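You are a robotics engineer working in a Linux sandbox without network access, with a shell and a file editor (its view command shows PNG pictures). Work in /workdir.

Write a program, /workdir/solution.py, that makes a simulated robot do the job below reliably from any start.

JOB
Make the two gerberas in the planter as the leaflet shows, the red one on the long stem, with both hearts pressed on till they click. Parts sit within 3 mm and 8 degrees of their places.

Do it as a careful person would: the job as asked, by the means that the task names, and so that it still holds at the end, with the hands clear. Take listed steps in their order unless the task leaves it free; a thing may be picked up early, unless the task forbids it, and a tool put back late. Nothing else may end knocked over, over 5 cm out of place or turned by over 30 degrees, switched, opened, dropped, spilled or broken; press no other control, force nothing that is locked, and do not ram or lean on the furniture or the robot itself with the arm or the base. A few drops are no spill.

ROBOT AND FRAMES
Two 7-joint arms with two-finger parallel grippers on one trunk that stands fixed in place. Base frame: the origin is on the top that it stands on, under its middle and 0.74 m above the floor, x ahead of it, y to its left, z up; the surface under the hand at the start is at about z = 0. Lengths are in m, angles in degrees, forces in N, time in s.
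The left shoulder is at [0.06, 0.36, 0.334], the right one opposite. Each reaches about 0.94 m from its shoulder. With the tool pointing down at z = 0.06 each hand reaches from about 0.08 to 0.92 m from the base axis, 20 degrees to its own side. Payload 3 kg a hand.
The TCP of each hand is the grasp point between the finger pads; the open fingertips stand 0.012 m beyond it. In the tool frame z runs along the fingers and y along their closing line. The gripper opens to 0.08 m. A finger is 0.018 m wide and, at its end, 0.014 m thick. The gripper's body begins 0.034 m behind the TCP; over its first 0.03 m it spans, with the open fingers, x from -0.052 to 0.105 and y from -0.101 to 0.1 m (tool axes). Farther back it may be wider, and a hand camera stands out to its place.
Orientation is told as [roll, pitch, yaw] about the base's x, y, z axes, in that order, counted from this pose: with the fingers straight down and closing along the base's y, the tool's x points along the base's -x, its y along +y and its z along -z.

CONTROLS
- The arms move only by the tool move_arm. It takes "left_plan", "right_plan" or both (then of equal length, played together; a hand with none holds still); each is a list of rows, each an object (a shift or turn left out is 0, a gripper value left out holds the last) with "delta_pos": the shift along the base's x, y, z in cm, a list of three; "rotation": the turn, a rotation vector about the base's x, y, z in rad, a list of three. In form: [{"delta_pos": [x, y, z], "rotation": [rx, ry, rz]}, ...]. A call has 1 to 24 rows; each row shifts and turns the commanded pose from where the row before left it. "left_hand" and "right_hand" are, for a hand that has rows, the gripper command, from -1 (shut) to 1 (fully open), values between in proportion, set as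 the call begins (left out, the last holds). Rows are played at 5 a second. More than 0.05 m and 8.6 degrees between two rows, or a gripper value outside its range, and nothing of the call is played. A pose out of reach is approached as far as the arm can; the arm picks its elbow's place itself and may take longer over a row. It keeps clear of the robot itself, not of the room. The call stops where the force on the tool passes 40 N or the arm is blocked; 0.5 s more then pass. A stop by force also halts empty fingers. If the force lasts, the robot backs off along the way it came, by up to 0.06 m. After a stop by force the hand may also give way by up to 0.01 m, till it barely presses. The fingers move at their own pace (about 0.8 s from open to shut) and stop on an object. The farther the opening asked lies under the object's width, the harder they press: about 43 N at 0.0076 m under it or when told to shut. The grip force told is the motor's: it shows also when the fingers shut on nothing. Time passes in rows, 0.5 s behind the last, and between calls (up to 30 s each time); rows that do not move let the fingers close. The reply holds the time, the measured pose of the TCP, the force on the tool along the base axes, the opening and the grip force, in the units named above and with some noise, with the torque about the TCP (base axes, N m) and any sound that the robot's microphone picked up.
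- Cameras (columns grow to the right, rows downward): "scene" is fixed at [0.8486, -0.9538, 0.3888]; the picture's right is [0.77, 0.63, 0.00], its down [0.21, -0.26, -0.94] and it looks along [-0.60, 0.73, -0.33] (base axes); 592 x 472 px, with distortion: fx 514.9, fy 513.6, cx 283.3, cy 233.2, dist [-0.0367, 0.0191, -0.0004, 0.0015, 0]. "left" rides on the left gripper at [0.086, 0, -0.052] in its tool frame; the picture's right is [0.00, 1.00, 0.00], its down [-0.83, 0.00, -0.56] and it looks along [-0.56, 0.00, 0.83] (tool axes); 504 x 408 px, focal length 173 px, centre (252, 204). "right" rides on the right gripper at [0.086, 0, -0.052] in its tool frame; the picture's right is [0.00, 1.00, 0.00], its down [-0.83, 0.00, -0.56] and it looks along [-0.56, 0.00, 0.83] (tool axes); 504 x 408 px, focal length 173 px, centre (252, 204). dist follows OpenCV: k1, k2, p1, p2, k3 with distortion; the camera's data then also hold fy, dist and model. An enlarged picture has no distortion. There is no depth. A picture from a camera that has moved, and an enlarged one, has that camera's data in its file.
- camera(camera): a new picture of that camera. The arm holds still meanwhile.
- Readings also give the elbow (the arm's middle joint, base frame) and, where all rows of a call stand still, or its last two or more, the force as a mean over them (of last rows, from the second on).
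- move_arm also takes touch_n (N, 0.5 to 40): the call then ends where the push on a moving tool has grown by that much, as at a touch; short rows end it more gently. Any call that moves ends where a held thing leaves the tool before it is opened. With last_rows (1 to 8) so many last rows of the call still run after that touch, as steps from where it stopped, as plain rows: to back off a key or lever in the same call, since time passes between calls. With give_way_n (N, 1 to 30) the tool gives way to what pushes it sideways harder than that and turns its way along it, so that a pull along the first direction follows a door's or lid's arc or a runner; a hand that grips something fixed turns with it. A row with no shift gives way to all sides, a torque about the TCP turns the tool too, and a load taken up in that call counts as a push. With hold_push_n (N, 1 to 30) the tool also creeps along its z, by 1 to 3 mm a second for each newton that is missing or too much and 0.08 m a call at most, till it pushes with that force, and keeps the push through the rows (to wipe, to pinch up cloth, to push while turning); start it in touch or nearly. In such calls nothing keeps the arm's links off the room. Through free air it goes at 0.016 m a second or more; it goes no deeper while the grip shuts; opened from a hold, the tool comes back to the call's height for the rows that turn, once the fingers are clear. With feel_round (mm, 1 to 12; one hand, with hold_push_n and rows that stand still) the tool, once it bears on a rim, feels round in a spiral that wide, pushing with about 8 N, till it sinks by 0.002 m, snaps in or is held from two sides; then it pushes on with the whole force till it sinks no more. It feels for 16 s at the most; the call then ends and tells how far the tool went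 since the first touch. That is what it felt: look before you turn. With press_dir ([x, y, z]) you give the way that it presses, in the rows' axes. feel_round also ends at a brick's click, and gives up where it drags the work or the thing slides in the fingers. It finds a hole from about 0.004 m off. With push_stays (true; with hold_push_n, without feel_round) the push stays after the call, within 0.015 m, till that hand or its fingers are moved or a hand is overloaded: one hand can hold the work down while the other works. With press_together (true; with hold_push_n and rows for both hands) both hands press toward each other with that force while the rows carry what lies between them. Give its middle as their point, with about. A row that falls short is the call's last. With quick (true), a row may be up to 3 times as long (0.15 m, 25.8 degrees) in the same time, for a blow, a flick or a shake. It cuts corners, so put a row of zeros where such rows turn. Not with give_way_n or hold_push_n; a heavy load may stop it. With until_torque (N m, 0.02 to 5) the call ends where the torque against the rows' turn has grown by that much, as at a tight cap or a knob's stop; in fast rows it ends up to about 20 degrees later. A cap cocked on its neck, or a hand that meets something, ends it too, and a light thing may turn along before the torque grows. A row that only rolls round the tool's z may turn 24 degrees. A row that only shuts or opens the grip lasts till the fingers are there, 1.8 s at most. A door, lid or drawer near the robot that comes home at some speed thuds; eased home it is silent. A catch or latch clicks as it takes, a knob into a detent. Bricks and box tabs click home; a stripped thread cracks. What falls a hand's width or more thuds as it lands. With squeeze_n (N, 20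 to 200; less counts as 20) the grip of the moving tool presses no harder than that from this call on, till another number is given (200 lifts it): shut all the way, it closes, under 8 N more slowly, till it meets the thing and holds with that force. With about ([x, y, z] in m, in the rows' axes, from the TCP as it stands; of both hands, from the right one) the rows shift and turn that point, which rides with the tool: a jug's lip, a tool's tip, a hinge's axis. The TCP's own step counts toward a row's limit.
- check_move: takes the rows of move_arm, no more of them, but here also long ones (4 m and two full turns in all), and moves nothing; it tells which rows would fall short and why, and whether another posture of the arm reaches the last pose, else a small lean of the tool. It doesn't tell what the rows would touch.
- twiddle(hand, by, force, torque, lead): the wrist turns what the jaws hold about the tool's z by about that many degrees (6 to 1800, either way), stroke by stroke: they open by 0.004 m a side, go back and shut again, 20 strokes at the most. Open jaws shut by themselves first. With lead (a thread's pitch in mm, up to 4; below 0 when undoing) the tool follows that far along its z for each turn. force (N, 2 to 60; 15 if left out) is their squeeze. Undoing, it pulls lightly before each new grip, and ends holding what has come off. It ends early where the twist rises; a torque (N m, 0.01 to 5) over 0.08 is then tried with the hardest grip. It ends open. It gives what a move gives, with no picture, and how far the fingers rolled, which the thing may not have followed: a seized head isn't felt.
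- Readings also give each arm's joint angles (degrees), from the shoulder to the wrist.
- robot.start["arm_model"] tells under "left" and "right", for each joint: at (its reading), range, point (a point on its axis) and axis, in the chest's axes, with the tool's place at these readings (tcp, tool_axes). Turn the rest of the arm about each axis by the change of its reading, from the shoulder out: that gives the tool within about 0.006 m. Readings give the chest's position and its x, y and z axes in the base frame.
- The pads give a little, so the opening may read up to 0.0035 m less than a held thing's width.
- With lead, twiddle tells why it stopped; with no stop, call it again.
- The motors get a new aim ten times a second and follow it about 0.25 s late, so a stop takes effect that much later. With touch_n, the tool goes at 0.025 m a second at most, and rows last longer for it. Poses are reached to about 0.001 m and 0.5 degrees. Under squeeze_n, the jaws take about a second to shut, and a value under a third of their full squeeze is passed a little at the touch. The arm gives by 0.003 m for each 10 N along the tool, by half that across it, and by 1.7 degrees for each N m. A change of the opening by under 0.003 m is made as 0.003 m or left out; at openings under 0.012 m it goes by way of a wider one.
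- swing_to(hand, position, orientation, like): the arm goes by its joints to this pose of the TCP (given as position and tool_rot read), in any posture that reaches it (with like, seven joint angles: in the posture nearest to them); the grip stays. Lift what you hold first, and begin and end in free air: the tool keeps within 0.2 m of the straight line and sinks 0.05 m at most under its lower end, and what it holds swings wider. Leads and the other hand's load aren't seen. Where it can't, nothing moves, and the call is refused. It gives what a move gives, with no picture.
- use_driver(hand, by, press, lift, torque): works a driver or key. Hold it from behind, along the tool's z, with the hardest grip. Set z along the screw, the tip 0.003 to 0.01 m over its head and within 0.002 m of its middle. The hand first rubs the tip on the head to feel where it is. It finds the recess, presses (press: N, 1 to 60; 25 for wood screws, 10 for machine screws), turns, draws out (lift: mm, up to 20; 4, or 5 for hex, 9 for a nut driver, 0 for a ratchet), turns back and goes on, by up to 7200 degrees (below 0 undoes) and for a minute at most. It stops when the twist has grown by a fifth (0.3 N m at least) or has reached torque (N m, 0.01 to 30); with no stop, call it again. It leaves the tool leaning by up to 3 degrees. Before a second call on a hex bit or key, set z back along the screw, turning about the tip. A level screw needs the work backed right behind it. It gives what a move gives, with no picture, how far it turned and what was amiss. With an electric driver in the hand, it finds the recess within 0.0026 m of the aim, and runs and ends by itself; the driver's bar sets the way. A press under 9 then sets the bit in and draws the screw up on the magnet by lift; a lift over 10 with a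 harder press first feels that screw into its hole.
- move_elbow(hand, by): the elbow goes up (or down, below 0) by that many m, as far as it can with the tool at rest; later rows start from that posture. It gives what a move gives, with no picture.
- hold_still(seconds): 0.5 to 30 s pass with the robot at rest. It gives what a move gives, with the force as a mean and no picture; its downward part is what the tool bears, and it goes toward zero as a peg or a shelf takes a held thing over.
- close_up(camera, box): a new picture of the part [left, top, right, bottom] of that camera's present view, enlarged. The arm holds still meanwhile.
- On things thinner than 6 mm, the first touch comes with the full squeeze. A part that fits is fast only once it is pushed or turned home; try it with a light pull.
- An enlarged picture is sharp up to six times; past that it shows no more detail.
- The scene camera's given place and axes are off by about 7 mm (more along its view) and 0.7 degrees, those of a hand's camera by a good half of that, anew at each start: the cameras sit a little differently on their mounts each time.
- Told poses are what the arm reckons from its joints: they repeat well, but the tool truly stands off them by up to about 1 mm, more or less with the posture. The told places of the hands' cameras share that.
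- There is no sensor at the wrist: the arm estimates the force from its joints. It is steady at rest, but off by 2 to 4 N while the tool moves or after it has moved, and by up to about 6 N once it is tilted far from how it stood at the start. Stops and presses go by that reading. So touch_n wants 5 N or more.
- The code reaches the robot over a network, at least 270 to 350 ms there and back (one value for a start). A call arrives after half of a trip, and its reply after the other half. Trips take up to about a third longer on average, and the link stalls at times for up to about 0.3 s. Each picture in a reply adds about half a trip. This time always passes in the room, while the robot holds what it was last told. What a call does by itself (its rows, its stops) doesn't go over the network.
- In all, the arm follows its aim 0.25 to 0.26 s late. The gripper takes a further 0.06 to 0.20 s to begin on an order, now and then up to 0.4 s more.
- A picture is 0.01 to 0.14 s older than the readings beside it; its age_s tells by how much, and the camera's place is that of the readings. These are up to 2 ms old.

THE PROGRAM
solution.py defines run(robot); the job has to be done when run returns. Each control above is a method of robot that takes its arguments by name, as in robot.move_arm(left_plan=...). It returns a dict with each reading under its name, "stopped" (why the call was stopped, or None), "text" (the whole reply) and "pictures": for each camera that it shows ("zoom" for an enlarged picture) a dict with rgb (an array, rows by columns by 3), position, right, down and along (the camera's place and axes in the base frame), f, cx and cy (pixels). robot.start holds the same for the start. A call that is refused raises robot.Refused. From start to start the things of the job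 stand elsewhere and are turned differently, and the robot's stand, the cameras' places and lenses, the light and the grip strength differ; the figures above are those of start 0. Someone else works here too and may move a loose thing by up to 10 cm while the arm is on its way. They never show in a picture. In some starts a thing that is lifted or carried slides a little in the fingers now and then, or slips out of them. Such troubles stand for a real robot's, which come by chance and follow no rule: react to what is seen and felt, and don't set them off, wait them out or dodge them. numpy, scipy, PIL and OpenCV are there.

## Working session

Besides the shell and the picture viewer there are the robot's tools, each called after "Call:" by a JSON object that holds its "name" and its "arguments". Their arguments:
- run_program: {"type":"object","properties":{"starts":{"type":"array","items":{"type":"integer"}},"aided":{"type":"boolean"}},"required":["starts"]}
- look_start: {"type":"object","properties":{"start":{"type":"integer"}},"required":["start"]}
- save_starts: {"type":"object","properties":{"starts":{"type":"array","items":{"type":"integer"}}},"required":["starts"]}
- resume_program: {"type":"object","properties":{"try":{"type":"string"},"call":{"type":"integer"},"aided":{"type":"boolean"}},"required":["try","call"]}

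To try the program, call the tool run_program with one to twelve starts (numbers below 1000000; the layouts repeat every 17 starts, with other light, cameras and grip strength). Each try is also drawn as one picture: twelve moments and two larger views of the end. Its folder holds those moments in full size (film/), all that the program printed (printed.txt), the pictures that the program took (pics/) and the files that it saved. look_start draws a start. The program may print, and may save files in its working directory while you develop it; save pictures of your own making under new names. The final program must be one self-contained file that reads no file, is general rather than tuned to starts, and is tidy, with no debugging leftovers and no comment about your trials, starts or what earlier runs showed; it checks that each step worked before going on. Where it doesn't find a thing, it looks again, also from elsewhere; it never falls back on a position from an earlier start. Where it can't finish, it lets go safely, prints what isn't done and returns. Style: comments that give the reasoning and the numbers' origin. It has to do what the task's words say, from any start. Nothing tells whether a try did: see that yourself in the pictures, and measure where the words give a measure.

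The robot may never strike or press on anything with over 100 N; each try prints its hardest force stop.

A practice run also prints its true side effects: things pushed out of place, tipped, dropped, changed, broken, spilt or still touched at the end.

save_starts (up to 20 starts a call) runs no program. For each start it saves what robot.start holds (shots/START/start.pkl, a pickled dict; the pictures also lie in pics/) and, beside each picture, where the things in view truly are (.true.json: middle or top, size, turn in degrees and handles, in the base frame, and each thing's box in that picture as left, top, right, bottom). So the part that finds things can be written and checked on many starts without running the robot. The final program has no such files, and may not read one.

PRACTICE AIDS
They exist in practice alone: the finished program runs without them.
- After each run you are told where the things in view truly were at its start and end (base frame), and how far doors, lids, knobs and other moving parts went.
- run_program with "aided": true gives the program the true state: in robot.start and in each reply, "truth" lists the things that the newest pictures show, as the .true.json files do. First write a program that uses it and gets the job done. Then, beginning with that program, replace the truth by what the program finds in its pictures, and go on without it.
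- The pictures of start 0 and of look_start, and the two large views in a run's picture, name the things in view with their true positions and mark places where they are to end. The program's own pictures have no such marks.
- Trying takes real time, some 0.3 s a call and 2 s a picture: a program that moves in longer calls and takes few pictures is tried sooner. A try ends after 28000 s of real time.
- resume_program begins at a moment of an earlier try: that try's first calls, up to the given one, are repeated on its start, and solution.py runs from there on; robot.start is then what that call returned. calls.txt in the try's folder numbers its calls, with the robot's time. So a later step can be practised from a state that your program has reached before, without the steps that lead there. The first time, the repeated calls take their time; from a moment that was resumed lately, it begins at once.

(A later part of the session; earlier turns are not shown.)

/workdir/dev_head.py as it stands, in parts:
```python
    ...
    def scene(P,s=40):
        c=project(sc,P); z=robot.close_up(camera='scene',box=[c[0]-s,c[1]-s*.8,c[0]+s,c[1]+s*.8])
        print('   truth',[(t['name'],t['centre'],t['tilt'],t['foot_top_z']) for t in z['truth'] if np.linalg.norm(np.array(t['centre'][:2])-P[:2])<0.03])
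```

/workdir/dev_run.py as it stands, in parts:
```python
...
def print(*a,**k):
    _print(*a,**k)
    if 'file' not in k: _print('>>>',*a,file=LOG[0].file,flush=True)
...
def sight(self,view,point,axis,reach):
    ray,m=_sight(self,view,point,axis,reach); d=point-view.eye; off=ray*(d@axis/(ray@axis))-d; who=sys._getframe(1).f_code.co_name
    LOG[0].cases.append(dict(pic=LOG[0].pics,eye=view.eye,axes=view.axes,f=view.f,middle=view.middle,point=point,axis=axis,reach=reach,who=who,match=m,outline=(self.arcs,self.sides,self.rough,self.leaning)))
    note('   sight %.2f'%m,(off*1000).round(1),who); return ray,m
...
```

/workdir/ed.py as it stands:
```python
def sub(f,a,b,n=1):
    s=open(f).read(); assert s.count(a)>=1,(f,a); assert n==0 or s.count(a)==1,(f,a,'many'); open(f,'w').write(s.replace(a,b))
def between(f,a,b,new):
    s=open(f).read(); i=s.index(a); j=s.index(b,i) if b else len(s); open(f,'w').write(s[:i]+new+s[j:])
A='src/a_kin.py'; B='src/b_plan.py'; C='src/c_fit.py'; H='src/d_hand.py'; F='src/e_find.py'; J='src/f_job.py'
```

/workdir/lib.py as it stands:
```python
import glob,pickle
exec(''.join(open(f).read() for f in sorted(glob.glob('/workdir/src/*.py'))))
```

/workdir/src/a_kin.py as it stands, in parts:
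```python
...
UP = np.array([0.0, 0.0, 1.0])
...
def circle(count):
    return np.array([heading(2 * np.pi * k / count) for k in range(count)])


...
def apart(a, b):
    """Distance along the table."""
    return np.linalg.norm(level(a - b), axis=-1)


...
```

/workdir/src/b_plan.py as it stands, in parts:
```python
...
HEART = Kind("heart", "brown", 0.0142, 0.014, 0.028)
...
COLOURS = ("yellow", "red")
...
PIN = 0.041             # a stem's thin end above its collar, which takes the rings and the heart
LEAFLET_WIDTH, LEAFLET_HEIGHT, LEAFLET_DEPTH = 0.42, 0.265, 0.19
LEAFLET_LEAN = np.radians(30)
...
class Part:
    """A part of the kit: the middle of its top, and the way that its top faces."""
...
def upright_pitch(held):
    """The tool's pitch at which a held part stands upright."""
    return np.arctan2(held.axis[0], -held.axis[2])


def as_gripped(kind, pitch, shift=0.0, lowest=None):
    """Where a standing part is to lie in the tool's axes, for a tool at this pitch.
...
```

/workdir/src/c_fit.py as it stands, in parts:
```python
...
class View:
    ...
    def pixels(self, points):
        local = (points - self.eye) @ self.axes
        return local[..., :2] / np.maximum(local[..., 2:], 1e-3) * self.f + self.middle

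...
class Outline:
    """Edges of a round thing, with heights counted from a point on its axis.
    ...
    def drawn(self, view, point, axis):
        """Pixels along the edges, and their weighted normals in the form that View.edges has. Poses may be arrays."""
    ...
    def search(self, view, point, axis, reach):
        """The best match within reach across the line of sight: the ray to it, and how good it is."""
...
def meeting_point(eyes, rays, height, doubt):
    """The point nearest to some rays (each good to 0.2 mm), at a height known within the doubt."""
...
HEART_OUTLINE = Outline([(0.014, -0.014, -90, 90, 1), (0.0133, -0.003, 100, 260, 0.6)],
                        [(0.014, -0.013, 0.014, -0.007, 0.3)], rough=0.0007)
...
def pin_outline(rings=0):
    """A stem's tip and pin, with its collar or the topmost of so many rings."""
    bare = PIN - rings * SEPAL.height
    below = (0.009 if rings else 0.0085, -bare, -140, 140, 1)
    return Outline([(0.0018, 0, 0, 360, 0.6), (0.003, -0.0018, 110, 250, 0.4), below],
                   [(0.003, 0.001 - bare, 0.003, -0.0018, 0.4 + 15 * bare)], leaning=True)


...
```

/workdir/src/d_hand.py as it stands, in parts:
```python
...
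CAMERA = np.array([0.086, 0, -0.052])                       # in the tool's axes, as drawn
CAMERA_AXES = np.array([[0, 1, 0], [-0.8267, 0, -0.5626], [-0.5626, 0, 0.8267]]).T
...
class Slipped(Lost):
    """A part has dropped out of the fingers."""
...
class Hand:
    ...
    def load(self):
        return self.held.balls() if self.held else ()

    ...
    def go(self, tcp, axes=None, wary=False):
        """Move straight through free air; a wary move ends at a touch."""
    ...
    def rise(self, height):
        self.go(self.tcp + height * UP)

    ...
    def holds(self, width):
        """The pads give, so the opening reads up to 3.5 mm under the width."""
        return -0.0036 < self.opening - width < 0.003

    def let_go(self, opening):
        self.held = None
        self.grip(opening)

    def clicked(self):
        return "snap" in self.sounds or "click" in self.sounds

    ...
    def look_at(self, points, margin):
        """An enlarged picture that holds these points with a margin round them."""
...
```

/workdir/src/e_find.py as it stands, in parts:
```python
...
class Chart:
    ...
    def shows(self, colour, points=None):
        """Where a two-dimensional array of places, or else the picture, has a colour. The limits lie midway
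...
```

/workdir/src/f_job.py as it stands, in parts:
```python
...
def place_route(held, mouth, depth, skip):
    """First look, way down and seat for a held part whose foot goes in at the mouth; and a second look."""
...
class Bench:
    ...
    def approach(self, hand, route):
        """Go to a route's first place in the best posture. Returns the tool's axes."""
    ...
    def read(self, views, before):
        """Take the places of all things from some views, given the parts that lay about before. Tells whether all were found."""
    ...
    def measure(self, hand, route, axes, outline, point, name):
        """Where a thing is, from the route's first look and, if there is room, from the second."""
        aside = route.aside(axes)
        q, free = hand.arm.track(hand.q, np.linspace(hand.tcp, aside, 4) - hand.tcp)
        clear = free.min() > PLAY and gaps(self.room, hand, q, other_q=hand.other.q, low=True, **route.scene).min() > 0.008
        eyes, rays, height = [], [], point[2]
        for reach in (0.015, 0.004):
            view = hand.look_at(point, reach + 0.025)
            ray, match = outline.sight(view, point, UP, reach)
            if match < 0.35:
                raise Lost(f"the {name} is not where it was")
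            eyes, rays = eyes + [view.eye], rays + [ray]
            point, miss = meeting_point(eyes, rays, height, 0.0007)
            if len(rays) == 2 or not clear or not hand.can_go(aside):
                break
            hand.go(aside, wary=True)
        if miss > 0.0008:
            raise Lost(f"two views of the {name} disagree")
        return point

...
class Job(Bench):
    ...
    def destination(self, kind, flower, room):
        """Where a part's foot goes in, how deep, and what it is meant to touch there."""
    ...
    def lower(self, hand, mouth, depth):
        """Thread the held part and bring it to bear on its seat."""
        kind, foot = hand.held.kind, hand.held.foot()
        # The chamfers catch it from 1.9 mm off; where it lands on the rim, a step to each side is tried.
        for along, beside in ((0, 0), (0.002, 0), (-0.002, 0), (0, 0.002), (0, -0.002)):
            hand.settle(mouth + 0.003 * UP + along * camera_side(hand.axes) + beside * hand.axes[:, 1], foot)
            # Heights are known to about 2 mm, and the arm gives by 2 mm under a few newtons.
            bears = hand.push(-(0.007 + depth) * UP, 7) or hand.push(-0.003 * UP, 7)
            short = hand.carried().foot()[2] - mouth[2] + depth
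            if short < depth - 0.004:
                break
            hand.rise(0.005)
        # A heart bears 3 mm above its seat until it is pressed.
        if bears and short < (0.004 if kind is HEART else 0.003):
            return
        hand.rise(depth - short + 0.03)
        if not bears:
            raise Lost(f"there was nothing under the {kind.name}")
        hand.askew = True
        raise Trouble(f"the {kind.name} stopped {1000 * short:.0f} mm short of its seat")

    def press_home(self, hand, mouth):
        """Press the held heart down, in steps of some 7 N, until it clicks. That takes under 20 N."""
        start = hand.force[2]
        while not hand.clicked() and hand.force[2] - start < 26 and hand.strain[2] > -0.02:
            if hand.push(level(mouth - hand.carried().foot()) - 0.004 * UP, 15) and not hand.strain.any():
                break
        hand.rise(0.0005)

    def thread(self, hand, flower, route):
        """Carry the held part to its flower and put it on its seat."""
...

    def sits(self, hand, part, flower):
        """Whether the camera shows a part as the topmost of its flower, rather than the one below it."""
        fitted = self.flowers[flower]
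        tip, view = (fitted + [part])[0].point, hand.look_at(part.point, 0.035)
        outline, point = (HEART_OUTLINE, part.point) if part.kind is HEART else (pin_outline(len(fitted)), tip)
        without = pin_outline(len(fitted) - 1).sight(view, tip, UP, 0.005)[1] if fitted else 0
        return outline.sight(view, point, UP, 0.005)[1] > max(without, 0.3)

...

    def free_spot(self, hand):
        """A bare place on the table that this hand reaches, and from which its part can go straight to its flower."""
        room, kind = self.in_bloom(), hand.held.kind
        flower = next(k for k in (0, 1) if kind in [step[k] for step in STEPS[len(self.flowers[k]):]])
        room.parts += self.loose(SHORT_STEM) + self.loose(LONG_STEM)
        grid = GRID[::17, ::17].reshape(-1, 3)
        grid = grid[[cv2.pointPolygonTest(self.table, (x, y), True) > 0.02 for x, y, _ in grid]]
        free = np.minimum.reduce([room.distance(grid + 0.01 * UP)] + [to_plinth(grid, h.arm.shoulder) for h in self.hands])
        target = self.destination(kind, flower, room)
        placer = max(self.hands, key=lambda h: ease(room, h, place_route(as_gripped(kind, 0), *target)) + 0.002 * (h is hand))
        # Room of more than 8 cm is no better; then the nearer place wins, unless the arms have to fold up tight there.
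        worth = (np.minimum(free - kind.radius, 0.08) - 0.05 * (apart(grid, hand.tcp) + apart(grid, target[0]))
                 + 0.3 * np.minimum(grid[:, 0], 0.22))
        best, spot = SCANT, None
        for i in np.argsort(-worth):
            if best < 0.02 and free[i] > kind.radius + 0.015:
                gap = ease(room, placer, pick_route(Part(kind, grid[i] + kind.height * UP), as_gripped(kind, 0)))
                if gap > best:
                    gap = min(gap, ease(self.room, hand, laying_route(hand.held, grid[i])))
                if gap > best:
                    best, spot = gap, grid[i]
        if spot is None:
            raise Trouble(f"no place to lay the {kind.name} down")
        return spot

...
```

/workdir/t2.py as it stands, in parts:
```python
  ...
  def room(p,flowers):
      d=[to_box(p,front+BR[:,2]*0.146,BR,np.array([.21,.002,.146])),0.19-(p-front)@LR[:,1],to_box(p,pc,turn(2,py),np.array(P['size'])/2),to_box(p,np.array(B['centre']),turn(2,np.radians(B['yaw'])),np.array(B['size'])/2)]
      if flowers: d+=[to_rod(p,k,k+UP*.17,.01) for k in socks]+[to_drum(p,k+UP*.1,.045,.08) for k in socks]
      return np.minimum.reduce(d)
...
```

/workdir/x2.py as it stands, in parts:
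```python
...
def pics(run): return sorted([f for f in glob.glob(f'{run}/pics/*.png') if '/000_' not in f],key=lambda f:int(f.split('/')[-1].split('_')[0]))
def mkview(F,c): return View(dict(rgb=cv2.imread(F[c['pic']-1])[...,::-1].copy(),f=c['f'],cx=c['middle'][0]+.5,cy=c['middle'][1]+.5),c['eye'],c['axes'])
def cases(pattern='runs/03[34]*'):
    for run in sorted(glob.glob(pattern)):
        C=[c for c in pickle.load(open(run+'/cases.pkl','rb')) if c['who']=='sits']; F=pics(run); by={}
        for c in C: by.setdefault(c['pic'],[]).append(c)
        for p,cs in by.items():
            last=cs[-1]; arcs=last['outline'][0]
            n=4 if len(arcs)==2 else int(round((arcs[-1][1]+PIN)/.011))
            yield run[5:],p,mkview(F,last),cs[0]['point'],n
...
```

```bash
cd /workdir && cat > y2.py <<'E'
from x2 import *
import json
D=[]
for run in sorted(glob.glob('runs/034*')):
    F=pics(run); C=pickle.load(open(run+'/cases.pkl','rb'))
    for c in C:
        if c['who'] not in('measure',): continue
        j=json.load(open(F[c['pic']-1][:-4]+'.json'))
        ax=np.column_stack([j['right'],j['down'],j['along']])
        d=(c['eye']-j['position'])@ax
        D.append((run[-3:],c['pic'],c['reach'],*(d*1000).round(1)))
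for x in D:
    if x[0]=='130': print(*x)
E
python3 y2.py
cat > y3.py <<'E'
from x2 import *
run='runs/034_start130'; F=pics(run); out=[]
for c in pickle.load(open(run+'/cases.pkl','rb')):
    if c['pic'] in(112,113):
        v=mkview(F,c); o=Outline(*c['outline']); ray,m=o.sight(v,c['point'],UP,c['reach']); p=v.eye+ray*((c['point']-v.eye)@UP/(ray@UP))
        px,_=o.drawn(v,p,UP); u=v.pixels(p); im=v.rgb[...,::-1]; x0,y0=(u-60).astype(int)
        im=cv2.resize(im[y0:y0+120,x0:x0+120],None,fx=5,fy=5,interpolation=cv2.INTER_CUBIC)
        for q in px: cv2.circle(im,tuple(((q-[x0,y0]+.5)*5).astype(int)),1,(255,0,0),-1)
        out.append(im)
cv2.imwrite('m1.png',np.hstack(out))
E
python3 y3.py
```

```text
130 32 0.015 1.2 -3.9 -6.9
130 33 0.004 1.4 -3.4 -6.6
130 39 0.015 0.8 -2.8 -6.6
130 44 0.015 0.5 -3.0 -6.8
130 45 0.004 0.6 -3.1 -6.0
130 51 0.015 1.0 -3.0 -6.5
130 56 0.015 1.3 -3.6 -6.4
130 57 0.004 1.3 -3.2 -7.0
130 60 0.015 1.5 -1.9 -6.1
130 61 0.004 1.1 -2.2 -5.8
130 64 0.015 -3.4 -5.7 -5.0
130 65 0.004 -3.1 -5.9 -4.6
130 68 0.015 -3.1 -5.8 -4.8
130 69 0.004 -3.3 -5.8 -4.8
130 72 0.015 -3.6 -5.4 -4.9
130 73 0.004 -3.2 -5.0 -4.5
130 92 0.015 -2.9 -4.8 -4.7
130 93 0.004 -2.8 -4.9 -5.0
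130 96 0.015 -2.8 -5.3 -4.9
130 97 0.004 -3.2 -5.5 -4.8
130 100 0.015 1.9 -3.5 -6.8
130 101 0.004 1.8 -3.6 -6.9
130 104 0.015 2.0 -3.8 -6.4
130 105 0.004 2.2 -3.2 -6.4
130 108 0.015 -3.0 -5.8 -4.9
130 109 0.004 -3.4 -5.5 -4.6
130 112 0.015 -4.9 -5.7 -5.1
130 113 0.004 -3.3 -4.9 -4.3
130 122 0.015 -3.5 -4.9 -4.7
130 123 0.004 -2.7 -4.6 -4.3
130 126 0.015 2.5 -3.7 -6.7
130 127 0.004 2.6 -2.8 -6.6
130 130 0.015 2.6 -3.7 -7.3
130 131 0.004 2.5 -3.3 -6.3
```

View /workdir/m1.png

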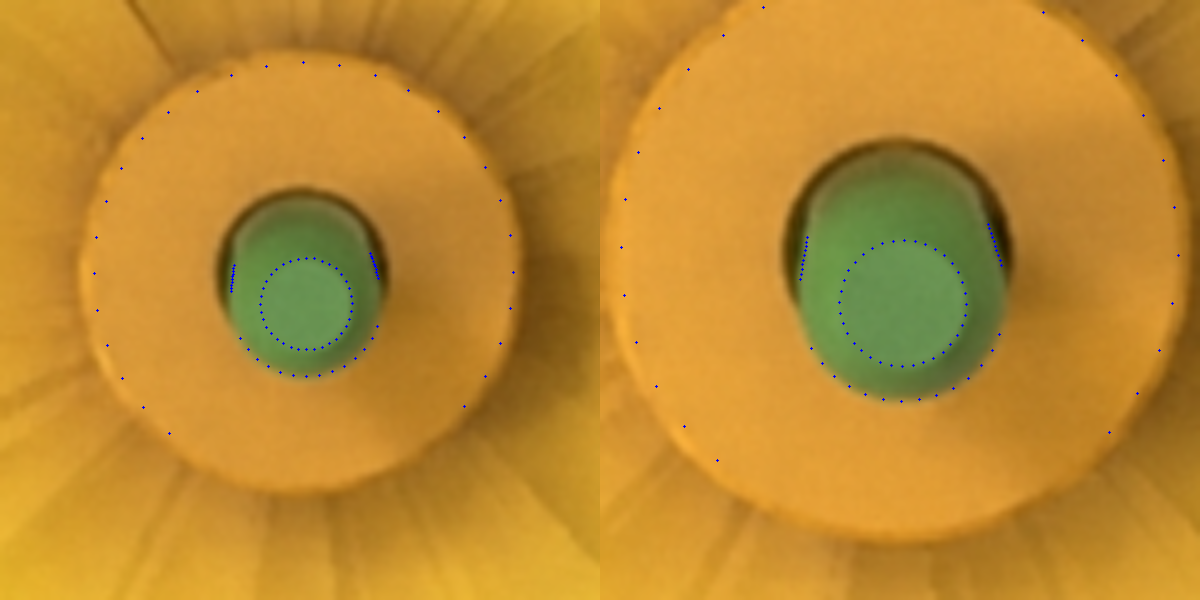

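```bash
cd /workdir && cat > y4.py <<'E'
from x2 import *
import json,re
for s in sorted(glob.glob('shots/*/start.pkl'))[:4]:
    st=pickle.load(open(s,'rb'))
    for n in('left','right'):
        p=st['pictures'][n]; ax=np.column_stack([p['right'],p['down'],p['along']])
        print(s,n,((np.array(p['position'])-st[n+'_position']-ax@(CAMERA@CAMERA_AXES))*1000).round(2))
R={}
for run in sorted(glob.glob('runs/034*')):
    F=pics(run); last={}
    for l in open(run+'/log.txt'):
        w=l.split()
        if len(w)<5 or not w[0].isdigit(): continue
        m=re.search(r't=\S+ (\[.*?\])',l)
        if m: last[w[3]]=(np.array(eval(m.group(1))),w[2]+' '+w[4].split('<')[0]); k=0
        m=re.search(r'#(\d+)',l)
        if m and w[3] in last:
            j=json.load(open(F[int(m.group(1))-1][:-4]+'.json')); ax=np.column_stack([j['right'],j['down'],j['along']])
            d=(np.array(j['position'])-last[w[3]][0]-ax@(CAMERA@CAMERA_AXES))*1000
            R.setdefault(last[w[3]][1],[]).append(d)
for k,v in R.items():
    v=np.array(v); n=np.linalg.norm(v,axis=1); print(k,len(v),v.mean(0).round(2),v.std(0).round(2),np.percentile(n,[50,90,99,100]).round(2))
E
python3 y4.py
```

```text
shots/0/start.pkl left [ 0.06 -1.    1.22]
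shots/0/start.pkl right [-0.5   0.45 -0.75]
shots/1/start.pkl left [-1.23  0.42  0.99]
shots/1/start.pkl right [-0.08 -0.32 -0.36]
shots/10/start.pkl left [0.01 0.77 0.72]
shots/10/start.pkl right [-0.75  0.1  -0.79]
shots/11/start.pkl left [-1.39  0.09  1.13]
shots/11/start.pkl right [ 0.3  -0.22 -0.61]
move_arm go 687 [-0.12  0.35  0.09] [0.61 0.69 1.18] [1.32 2.06 3.27 3.45]
swing_to swing 779 [0.03 0.07 0.17] [0.63 0.75 1.1 ] [1.3  1.89 3.25 3.28]
move_arm grip 109 [-0.14  0.34  0.08] [0.56 0.66 1.16] [1.24 1.87 3.16 3.27]
move_arm trace 1 [ 0.47 -1.05 -0.84] [0. 0. 0.] [1.43 1.43 1.43 1.43]
```

```bash
cd /workdir && cat > y5.py <<'E'
from x2 import *
import json
D=[];M=[]
for run in sorted(glob.glob('runs/03[34]*')):
    F=pics(run); C=[c for c in pickle.load(open(run+'/cases.pkl','rb')) if c['who']=='measure']
    for a,b in zip(C,C[1:]):
        if not(a['reach']>.01 and b['reach']<.01): continue
        P=[np.array(json.load(open(F[c['pic']-1][:-4]+'.json'))['position']) for c in (a,b)]
        d=((a['eye']-P[0])-(b['eye']-P[1]))
        rays=[Outline(*c['outline']).sight(mkview(F,c),c['point'],UP,c['reach'])[0] for c in (a,b)]
        m1=meeting_point([a['eye'],b['eye']],rays,a['point'][2],.0007)[1]
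        m2=meeting_point([a['eye']-d,b['eye']],rays,a['point'][2],.0007)[1]
        D.append(d*1000); M.append((m1*1000,m2*1000))
D=np.array(D);M=np.array(M); print(len(D),D.mean(0),D.std(0),np.percentile(np.linalg.norm(D,axis=1),[50,90,99,100]))
print(np.percentile(M,[50,75,90,99,100],axis=0).round(2))
i=np.argsort(-M[:,0])[:8]; print(np.c_[M[i],D[i]].round(2))
i=np.argsort(-M[:,1])[:8]; print(np.c_[M[i],D[i]].round(2))
E
time python3 y5.py
```

```text
290 [-0.09471612  0.00169114  0.00658891] [0.34701617 0.32167388 0.41092395] [0.52154225 0.90892189 1.35965027 2.0028872 ]
[[0.2  0.14]
 [0.28 0.18]
 [0.36 0.25]
 [0.74 0.4 ]
 [2.   2.23]]
[[ 2.    2.23 -0.49 -0.29  0.31]
 [ 0.88  0.04 -1.09 -1.53  0.7 ]
 [ 0.77  0.75 -0.1  -0.04  0.08]
 [ 0.74  0.12  0.89 -0.89  0.01]
 [ 0.58  0.14 -1.01  0.08 -1.04]
 [ 0.56  0.34  0.6  -0.12 -0.3 ]
 [ 0.52  0.06 -0.39 -0.85 -0.29]
 [ 0.5   0.24 -0.32 -0.31 -0.34]]
[[ 2.    2.23 -0.49 -0.29  0.31]
 [ 0.77  0.75 -0.1  -0.04  0.08]
 [ 0.15  0.42  0.63 -0.73  0.53]
 [ 0.34  0.39 -0.3   0.22  0.48]
 [ 0.2   0.38  0.09  0.41  0.08]
 [ 0.56  0.34  0.6  -0.12 -0.3 ]
 [ 0.27  0.34 -0.41  0.52  0.3 ]
 [ 0.26  0.32 -0.04  0.25 -0.26]]
real	0m37.959s
user	0m35.097s
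sys	0m2.574s
```

```bash
cd /workdir && cat > y6.py <<'E'
from x2 import *
import json,re
for run in sorted(glob.glob('runs/034*'))[:6]:
    F=pics(run); last={}; R={}; new={}
    for l in open(run+'/log.txt'):
        w=l.split()
        if len(w)<5 or not w[0].isdigit(): continue
        m=re.search(r't=\S+ (\[.*?\])',l)
        if m: last[w[3]]=(np.array(eval(m.group(1))),w[2]+' '+w[4].split('<')[0]); new[w[3]]=1
        m=re.search(r'#(\d+)',l)
        if m and w[3] in last and new[w[3]]:
            new[w[3]]=0
            j=json.load(open(F[int(m.group(1))-1][:-4]+'.json')); ax=np.column_stack([j['right'],j['down'],j['along']])
            d=(np.array(j['position'])-last[w[3]][0]-ax@(CAMERA@CAMERA_AXES))*1000
            R.setdefault(w[3],[]).append((d,ax,last[w[3]]))
    for n,r in R.items():
        d=np.concatenate([x[0] for x in r]); out=[]
        for name,A in(('cam',lambda x:x[1]),('base',lambda x:np.eye(3)),('both',lambda x:np.c_[x[1],np.eye(3)])):
            a=np.vstack([A(x) for x in r]); c=np.linalg.lstsq(a,d,rcond=None)[0]; res=(d-a@c).reshape(-1,3); out.append((name,c.round(1).tolist(),res.std().round(2)))
        by={}
        for x,e in zip(r,res): by.setdefault(x[2][1],[]).append(e)
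        print(run[-3:],n,len(r),*out,{k:(len(v),np.std(v).round(2)) for k,v in by.items()})
E
python3 y6.py | sed 's/np.float64//g'
```

```text
126 left 74 ('cam', [-0.1, -0.1, -1.3], (0.51)) ('base', [-1.0, 0.1, 1.1], (0.34)) ('both', [-0.1, -0.4, -0.2, -0.9, 0.1, 1.2], (0.25)) {'move_arm go': (46, (0.25)), 'swing_to swing': (20, (0.29)), 'move_arm grip': (8, (0.13))}
126 right 29 ('cam', [-0.5, -0.3, 0.6], (0.3)) ('base', [0.2, -0.5, -0.7], (0.27)) ('both', [-0.2, -0.3, -0.5, 0.6, -0.3, -1.0], (0.2)) {'move_arm go': (17, (0.2)), 'swing_to swing': (9, (0.19)), 'move_arm grip': (3, (0.13))}
127 left 67 ('cam', [0.4, -0.1, -1.1], (0.36)) ('base', [0.1, 0.8, 0.9], (0.31)) ('both', [-0.0, -0.5, 0.0, 0.3, 0.6, 1.2], (0.24)) {'move_arm go': (41, (0.23)), 'swing_to swing': (19, (0.27)), 'move_arm grip': (7, (0.15))}
127 right 38 ('cam', [-0.2, -0.9, 0.2], (0.29)) ('base', [-0.6, -0.4, -0.6], (0.29)) ('both', [-0.0, -0.9, 0.7, -0.4, -0.4, 0.5], (0.22)) {'move_arm go': (20, (0.2)), 'swing_to swing': (15, (0.25)), 'move_arm grip': (3, (0.16))}
128 left 73 ('cam', [-0.5, -0.1, -1.4], (0.48)) ('base', [-0.8, 0.8, 1.1], (0.31)) ('both', [-0.1, 4.0, -6.6, -0.7, 0.6, -6.6], (0.23)) {'move_arm go': (41, (0.24)), 'swing_to swing': (24, (0.24)), 'move_arm grip': (8, (0.17))}
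128 right 34 ('cam', [-0.3, -0.8, 0.3], (0.43)) ('base', [0.2, -0.7, -0.8], (0.35)) ('both', [-0.1, -0.1, -0.8, 0.3, -0.6, -1.3], (0.22)) {'move_arm go': (18, (0.22)), 'swing_to swing': (11, (0.21)), 'move_arm grip': (4, (0.15)), 'move_arm trace': (1, (0.05))}
129 left 29 ('cam', [0.3, 0.3, -1.0], (0.55)) ('base', [0.8, -0.3, 1.0], (0.37)) ('both', [-0.0, -0.3, -0.5, 0.8, -0.5, 0.7], (0.25)) {'move_arm go': (15, (0.24)), 'swing_to swing': (11, (0.28)), 'move_arm grip': (3, (0.16))}
129 right 89 ('cam', [0.3, -0.7, 2.7], (0.34)) ('base', [0.2, 0.8, -2.6], (0.45)) ('both', [-0.0, 0.2, 1.2, -0.2, 0.5, -1.8], (0.23)) {'move_arm go': (51, (0.23)), 'swing_to swing': (29, (0.25)), 'move_arm grip': (9, (0.15))}
130 left 168 ('cam', [0.2, 0.3, -1.0], (0.57)) ('base', [0.7, -0.6, 1.0], (0.34)) ('both', [-0.0, 0.1, -0.9, 0.6, -0.7, 0.3], (0.24)) {'move_arm go': (30, (0.27)), 'swing_to swing': (133, (0.24)), 'move_arm grip': (5, (0.2))}
130 right 56 ('cam', [0.4, -0.6, 0.4], (0.36)) ('base', [-0.3, 0.6, -0.6], (0.28)) ('both', [0.0, -0.3, -0.2, -0.1, 0.6, -0.6], (0.22)) {'move_arm go': (22, (0.2)), 'swing_to swing': (31, (0.24)), 'move_arm grip': (3, (0.09))}
131 left 37 ('cam', [0.1, 0.7, -0.8], (0.37)) ('base', [0.5, -0.1, 1.0], (0.25)) ('both', [-0.0, -0.2, -0.5, 0.8, -0.3, 0.7], (0.21)) {'move_arm go': (22, (0.23)), 'swing_to swing': (11, (0.19)), 'move_arm grip': (4, (0.11))}
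131 right 66 ('cam', [0.1, -0.6, 0.2], (0.37)) ('base', [-0.3, 0.4, -0.6], (0.35)) ('both', [-0.1, 2.6, -4.7, -0.2, 0.5, -5.9], (0.23)) {'move_arm go': (41, (0.22)), 'swing_to swing': (18, (0.28)), 'move_arm grip': (7, (0.14))}
```

```bash
cd /workdir && rm -rf src_bak5 && cp -r src src_bak5 && cat > /tmp/e.py <<'E'
from ed import *
sub(J,'''        if miss > 0.0008:
''','''        # The tool's readings alone make them miss by up to 0.9 mm.
        if miss > 0.0012:
''')
between(J,'    def sits(self','    def free_spot','''    def shows(self, hand, part, flower):
        """Whether the camera finds a flower as it should be with this part. The ring below may pass for a missing one."""
        fitted = self.flowers[flower]
        tip, view = (fitted + [part])[0].point, hand.look_at(part.point, 0.035)
        outline, point = (HEART_OUTLINE, part.point) if part.kind is HEART else (pin_outline(len(fitted)), tip)
        return outline.sight(view, point, UP, 0.005)[1] > 0.3

    def feel_for(self, hand, part, held):
        """Close the fingers where a part has its seat, and tell whether it is there. A heart is then pressed home."""
        grip, there = part.point + HEART_TRAVEL * (part.kind is HEART) * UP - hand.axes @ held.point, False
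        hand.go(grip + 0.04 * UP)
        try:
            hand.go(grip, wary=True)
            hand.grip(0)
            there = hand.holds(part.kind.width)
            if there and part.kind is HEART:
                hand.held = held
                self.press_home(hand, part.point)
        except Trouble as trouble:
            print(trouble)
        hand.let_go(part.kind.width + 0.012)
        hand.rise(0.09)
        return there

    def place(self, hand, flower, route):
        """Fit the held part, and see that it sits. One that slips out over its flower may well drop on to its seat."""
        kind, held = hand.held.kind, as_gripped(hand.held.kind, upright_pitch(hand.held))
        hand.sounds, slipped = "", False
        try:
            self.thread(hand, flower, route)
        except Slipped as slip:
            if apart(hand.tcp, self.sockets[flower]) > 0.1:
                raise
            print(slip)
            slipped = True
        hand.let_go(route.scene["opening"])
        hand.rise(0.09)
        mouth, depth, skip = self.destination(kind, flower, self.room)
        part = Part(kind, mouth + (kind.height - depth) * UP)
        if slipped:
            self.approach(hand, place_route(held, mouth, depth, skip))
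        if not self.shows(hand, part, flower) or slipped and not self.feel_for(hand, part, held):
            raise Slipped(f"the {kind.name} is not on its seat")
        self.flowers[flower].append(part)
        self.room.parts.append(part)
        if kind is HEART and not hand.clicked():
            self.undone.append(f"no click was heard from the {COLOURS[flower]} flower's heart")
            self.feel_for(hand, part, held)
            if hand.clicked():
                self.undone.pop()

''')
sub(J,'''        # A heart bears 3 mm above its seat until it is pressed.
        if bears and short < (0.004 if kind is HEART else 0.003):''','''        if bears and short < (HEART_TRAVEL + 0.001 if kind is HEART else 0.003):''')
sub(B,'''LEAFLET_WIDTH,''','''HEART_TRAVEL = 0.003    # how far above its seat a heart bears until it is pressed
LEAFLET_WIDTH,''',1) if open(B).read().count('LEAFLET_WIDTH,')==1 else print('many')
E
PYTHONPATH=. python3 /tmp/e.py; grep -n "HEART_TRAVEL\|LEAFLET_WIDTH" src/*.py; cat dev_inject.py; sed -n 130,330p src/b_plan.py
```

```text
src/b_plan.py:28:HEART_TRAVEL = 0.003    # how far above its seat a heart bears until it is pressed
src/b_plan.py:29:LEAFLET_WIDTH, LEAFLET_HEIGHT, LEAFLET_DEPTH = 0.42, 0.265, 0.19
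src/e_find.py:52:    along = max((along[abs(along - middle) < LEAFLET_WIDTH / 2] for middle in along), key=len, default=along)
src/e_find.py:57:    half = LEAFLET_WIDTH - 0.01 - (last - first) / 2
src/f_job.py:572:        if bears and short < (HEART_TRAVEL + 0.001 if kind is HEART else 0.003):
src/f_job.py:616:        grip, there = part.point + HEART_TRAVEL * (part.kind is HEART) * UP - hand.axes @ held.point, False

# ---- development only: let parts fall on purpose
RNG=[None]; BUDGET={}
_call=Hand.call
def call(self,control,**k):
    if RNG[0] is None: RNG[0]=np.random.default_rng(int(abs(self.robot.start['pictures']['scene']['position'][0])*1e6)+SEED)
    who=sys._getframe(1).f_code.co_name; up=[f.name for f in __import__('traceback').extract_stack()]
    if self.held and 'place' in up and who in('swing','go') and 'lower' not in up and self.carried().foot()[2]>.09:
        kind=self.held.kind; n=BUDGET.get(kind,0)
        if n<(2 if kind in(SEPAL,HEART) else 1) and RNG[0].random()<(P_STEM if kind in STEMS else P_DROP):
            BUDGET[kind]=n+1; d=(np.array(k['position'])-self.tcp) if 'position' in k else np.zeros(3); d=d*min(1,.06/max(np.linalg.norm(d),1e-6))
            note('>>> INJECT',kind.name,self.tcp.round(3),'from socket %.3f'%min(apart(self.tcp,s) for s in JOB[0].sockets))
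            _call(self,'move_arm',**self.rows(d,step=.02),**{self.name+'_hand':(self.held.width+.01)/.04-1}); self.grip(0)
    return _call(self,control,**k)
Hand.call=call
JOB=[]; _work=Job.work
def work(self): JOB.append(self); _work(self)
Job.work=work
SEED,P_DROP,P_STEM=0,.3,.05
        slope = LEAFLET_HEIGHT * (UP + back * np.tan(LEAFLET_LEAN))
        return np.array([middle + up * slope + side * half * np.cross(UP, back) for up in (0.02, 1) for side in (-1, 1)])

    def to_leaflet(self, points):
        """Distance to the leaflet, its prop and the strip along the wall."""
        middle, back, half = self.leaflet
        p = points - middle
        face = p[..., 2] * np.sin(LEAFLET_LEAN) - p @ back * np.cos(LEAFLET_LEAN)
        sheet = np.maximum.reduce([face, p[..., 2] - LEAFLET_HEIGHT, abs(p @ np.cross(UP, back)) - half]) - 0.004
        return np.minimum(sheet, np.maximum(STORE_FRONT - p @ back, p[..., 2] - STORE_HEIGHT))

    def to_wall(self, points):
        """Distance to the wall behind the leaflet, which may stand 7 degrees askew to it."""
        middle, back, _ = self.leaflet
        p = points - middle
        return LEAFLET_DEPTH - p @ back - 0.12 * abs(p @ np.cross(UP, back))

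    def ground(self, places):
        """The height of the table, the planter or the block at these places."""
        return np.maximum.reduce([size[2] * (to_box(level(places), level(box[0]), turn(2, box[1]), size / 2) < 0)
                                  for box, size in ((self.planter, PLANTER), (self.block, BLOCK)) if box])

    def distance(self, points, skip=()):
        found = [to_mast(points), self.to_leaflet(points)]
        for box, size in ((self.planter, PLANTER), (self.block, BLOCK)):
            if box is not None and not any(box is other for other in skip):
                found.append(to_box(points, level(box[0]) + UP * size[2] / 2, turn(2, box[1]), size / 2))
        found += [part.distance(points) for part in self.parts if not any(part is other for other in skip)]
        return np.minimum.reduce(found)


# ---------------------------------------------------------------- planning

AMPLE = 0.03            # a gap that covers swing_to's landing up to 5 degrees off the posture asked
SCANT = 0.002           # the least gap at a place that has been measured from close by
PLAY = 0.08             # joints keep this far (4.5 degrees) off their stops, lest the arm swing its elbow to help them
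YAWS = np.radians(np.arange(0, 360, 5))

# axes: the ways that the tool may be turned. places and aside give, for such axes, the TCP places that
# must be and one that had better be clear; watched, a place that the camera should see in the end.
# scene: what gaps() has to know.
Route = namedtuple("Route", "axes places scene aside watched", defaults=(None, None))
Posture = namedtuple("Posture", "worth gap q axes")


def between_balls(points, radii, others, other_radii):
    """For each ball, the gap to the nearest of some other balls (leading dimensions broadcast)."""
    square = dot(points, points)[..., None] + dot(others, others)[..., None, :]
    square = square - 2 * points @ np.swapaxes(others, -1, -2)
    return (np.sqrt(np.maximum(square, 0)) - other_radii).min(-1) - radii


def gaps(room, hand, q, load=(), skip=(), opening=None, other_q=None, low=False):
    """The least gap between an arm in postures q and everything else.

    Without other_q, only that of the other arm counts which can't be turned away.
    With low, the fingers and their load may come down to the table."""
    arm, other = hand.arm, hand.other.arm
    balls, radii, link = arm.balls(q, hand.opening if opening is None else opening, load)
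    b, r, k = balls[..., link >= 2, :], radii[link >= 2], link[link >= 2]
    # The wall can't be nearer than the shoulders' own room for turning.
    slack = max(0.2 - min(room.to_wall(arm.shoulder), room.to_wall(other.shoulder)), 0)
    gap = np.minimum.reduce([room.distance(b, skip), room.to_wall(b) + slack,
                             to_plinth(b, arm.shoulder), to_plinth(b, other.shoulder)]) - r
    # The table's height is certain, and so is the hand's at the end of a route.
    height = b[..., 2] - room.floor - r
    gap = np.minimum(gap, np.where(low & (k >= 5), 3 * height - 2 * SCANT + (k >= 7), height))
    # The guard is no solid thing, so a third of the gap will do there; it leaves the load alone.
    guard = np.minimum(to_guard(b, arm.shoulder), to_guard(b, other.shoulder)) - r
    gap = np.minimum(gap, np.where((k >= 5) & (k <= 7), 3 * guard, 1))
    # Between the arms the guard wants some 13 mm.
    if other_q is None:
        gap = np.minimum(gap, to_rod(b, other.shoulder - 0.2 * UP, other.shoulder, 0.085) - r)
    else:
        gap = np.minimum(gap, between_balls(b, r, *other.balls(other_q, 0.08)[:2]) - 0.013)
    own = between_balls(b[..., k >= 5, :], r[k >= 5], balls[..., link <= 1, :], radii[link <= 1])
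    # The arm may shift its elbow a little as it sees fit, so the links round it need 1 cm more.
    return np.minimum((gap - 0.01 * (k <= 3)).min(-1), own.min(-1))


def postures(room, hand, route):
    """Postures for following a route, the best first."""
    steep = (route.axes[:, 2, 2] < -0.5).all()
    swivels = np.radians([0, -15, 15, -30, 30, -50, 50] if steep else np.arange(-180, 180, 20))
    axes, swivel = np.repeat(route.axes, len(swivels), 0), np.tile(swivels, len(route.axes))
    places = np.array([np.broadcast_to(place, (len(axes), 3)) for place in route.places(axes)])
    q, free = hand.arm.solve(places[0], axes, swivel)
    ok = free > PLAY
    if not ok.any():
        return []
    q, axes, swivel, free = [q[ok]], axes[ok], swivel[ok], free[ok]
    for shift in np.diff(places[:, ok], axis=0):
        moved, play = hand.arm.track(q[-1], shift)
        q, free = q + [moved], np.minimum(free, play)
    q = np.array(q)
    gap = np.where(free > PLAY, np.minimum(gaps(room, hand, q, low=True, **route.scene).min(0), 0.06), -1)
    if route.watched:
        sight = np.linspace(route.watched(axes), places[-1, ok] + axes @ CAMERA, 20)
        gap[room.distance(sight, route.scene["skip"]).min(0) < 0] /= 4
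    # Where this step has gone wrong before, and within some 25 degrees of that, the gap is trusted less.
    for place, turned in hand.shunned:
        alike = np.exp(-(np.linalg.norm(axes - turned, axis=(1, 2)) / 0.6) ** 2)
        gap *= 0.25 ** (alike * (np.linalg.norm(places[-1, ok] - place, axis=1) < 0.03))
    # With its elbow high, the arm has the most room.
    sag = abs(swivel) + 0.7 * abs(q[-1, :, 4]) if steep else 4 * (0.65 - hand.arm.frames(q[-1])[3][0][:, 2])
    worth = (np.minimum(gap, AMPLE) + 0.1 * gap + 0.03 * np.minimum(free, 0.3)
             - 0.008 * sag - 0.0005 * abs(q[0, :, 6] - hand.q[6]))
    if route.aside:
        extra, free = hand.arm.track(q[0], route.aside(axes) - places[0, ok])
        worth += 0.4 * np.clip(gaps(room, hand, extra, low=True, **route.scene), 0, 0.02) * (free > PLAY)
    return [Posture(worth[i], gap[i], q[:, i], axes[i]) for i in np.argsort(-worth) if gap[i] > SCANT]


def high_stations(arm, rolls):
    """Postures with the tool pointing down from above the flowers, all round the shoulder."""
    stations = []
    for angle in np.radians(np.arange(-150, 151, 25)):
        ring = level(arm.shoulder) + np.array([r * heading(angle) + z * UP for r in (0.36, 0.52) for z in (0.3, 0.45)])
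        solved, free = arm.solve(ring, tool_axes(angle), np.zeros(1))
        stations += [np.append(q[:6], q7) for q in solved[free > PLAY] for q7 in rolls]
    return np.array(stations)


def joint_path(room, hand, goal, **scene):
    """Postures that lead to the goal by straight moves of the joints, or None.

    The direct move is tried first; else the shortest way over stations: above both ends, high above
    the table, and with some joints moved sooner than others. Only the legs that the search asks for are checked."""
    arm, start = hand.arm, hand.q
    scene = dict(scene, other_q=hand.other.q)
    stations = [start, goal]
    for q in (start, goal):
        tcp, axes = arm.frames(q)[6]
        ups = np.array([way * height for way in (UP, -axes[:, 2]) for height in (0.06, 0.13, 0.24)])
        for solved, free in (arm.solve(tcp + ups[:, None], axes, np.array([-0.5, 0, 0.5])), arm.track(q + np.zeros((6, 1)), ups)):
            stations += list(solved[free > PLAY])
    uneven = start + (goal - start) * np.random.default_rng(0).random((60, 7))
    stations = np.vstack([stations, high_stations(arm, (start[6], goal[6])), uneven])
    own_gap = gaps(room, hand, stations, **scene)
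    for margin in (AMPLE, 0.018, 0.008):
        keep = np.flatnonzero((own_gap > margin) | (np.arange(len(stations)) < 2))
        nodes, need = stations[keep], np.minimum(own_gap[keep] - 0.003, margin)
        cost = np.linalg.norm((nodes[:, None] - nodes) * [1, 1, 0.7, 0.7, 0.4, 0.4, 0.2], axis=-1) + 0.3
        checked = set()
        for _ in range(300):
            length, before = dijkstra(cost, indices=1, return_predecessors=True)
            if not np.isfinite(length[0]):
                break
            way = [0]
            while way[-1] != 1:
                way.append(before[way[-1]])
            for i, j in zip(way, way[1:]):
                if (i, j) not in checked:
                    line = np.linspace(nodes[i], nodes[j], int(abs(nodes[i] - nodes[j]).max() / 0.04) + 2)
                    # A tight end excuses a tight gap only near itself.
                    travel = np.linspace(0, cost[i, j] - 0.3, len(line))
                    least = np.minimum(np.minimum(need[i] + 0.04 * travel, need[j] + 0.04 * travel[::-1]), margin)
                    if (gaps(room, hand, line, **scene) < least).any():
                        cost[i, j] = cost[j, i] = 0         # 0 means no leg
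                        break
                    checked.add((i, j))
            else:
                return nodes[way[1:]]
    return None


def arms_apart(hand, q, theirs):
    """For each ball of an arm in postures q, its gap to the other arm in any of its postures."""
    others, other_radii, link = hand.other.arm.balls(theirs)
    others, other_radii = others[:, link >= 2].reshape(-1, 3), np.tile(other_radii[link >= 2], len(theirs))
    return between_balls(*hand.arm.balls(q, 0.08)[:2], others, other_radii)


def in_its_sweep(hand, q):
    """Whether an arm in postures q is within 4 cm of where the other shoulder (0.13 m wide of its axis) turns."""
    balls, radii, _ = hand.arm.balls(q, 0.08)
    shoulder = hand.other.arm.shoulder
    return (to_rod(balls, shoulder - 0.05 * UP, shoulder + 0.1 * UP, 0.13) - radii).min(-1) < 0.04


def held_high(q1, q7=0.0):
    """The arm raised over its shoulder, with the tool pointing down from 0.76 m: above all the work."""
    return np.array([q1, -0.15, 0, 1.0, 0, np.pi - 0.85, q7])


def rest_postures(room, hand, keep_clear):
    """Postures in which an idle arm waits, best first, with their gaps to the other arm's postures.
    What matters most is that the wide shoulder turns its narrow side to the work."""
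    q = np.array([held_high(q1) for q1 in np.radians(np.arange(-130, 131, 10))])
    free = gaps(room, hand, q, other_q=hand.other.q, opening=0.08)
    each = arms_apart(hand, q, keep_clear)
    # The shoulder (the first 8 balls) can't get far away; the rest of the arm should.
    worth = (np.minimum(each.min(1), 0.05) + 0.2 * np.minimum(each[:, 8:].min(1), 0.15) + 0.3 * np.minimum(free, 0.05)
             - 0.004 * abs(q[:, 0] - hand.q[0]))
    return [(q[i], each[i].min()) for i in np.argsort(-worth) if free[i] > 0.01]
```

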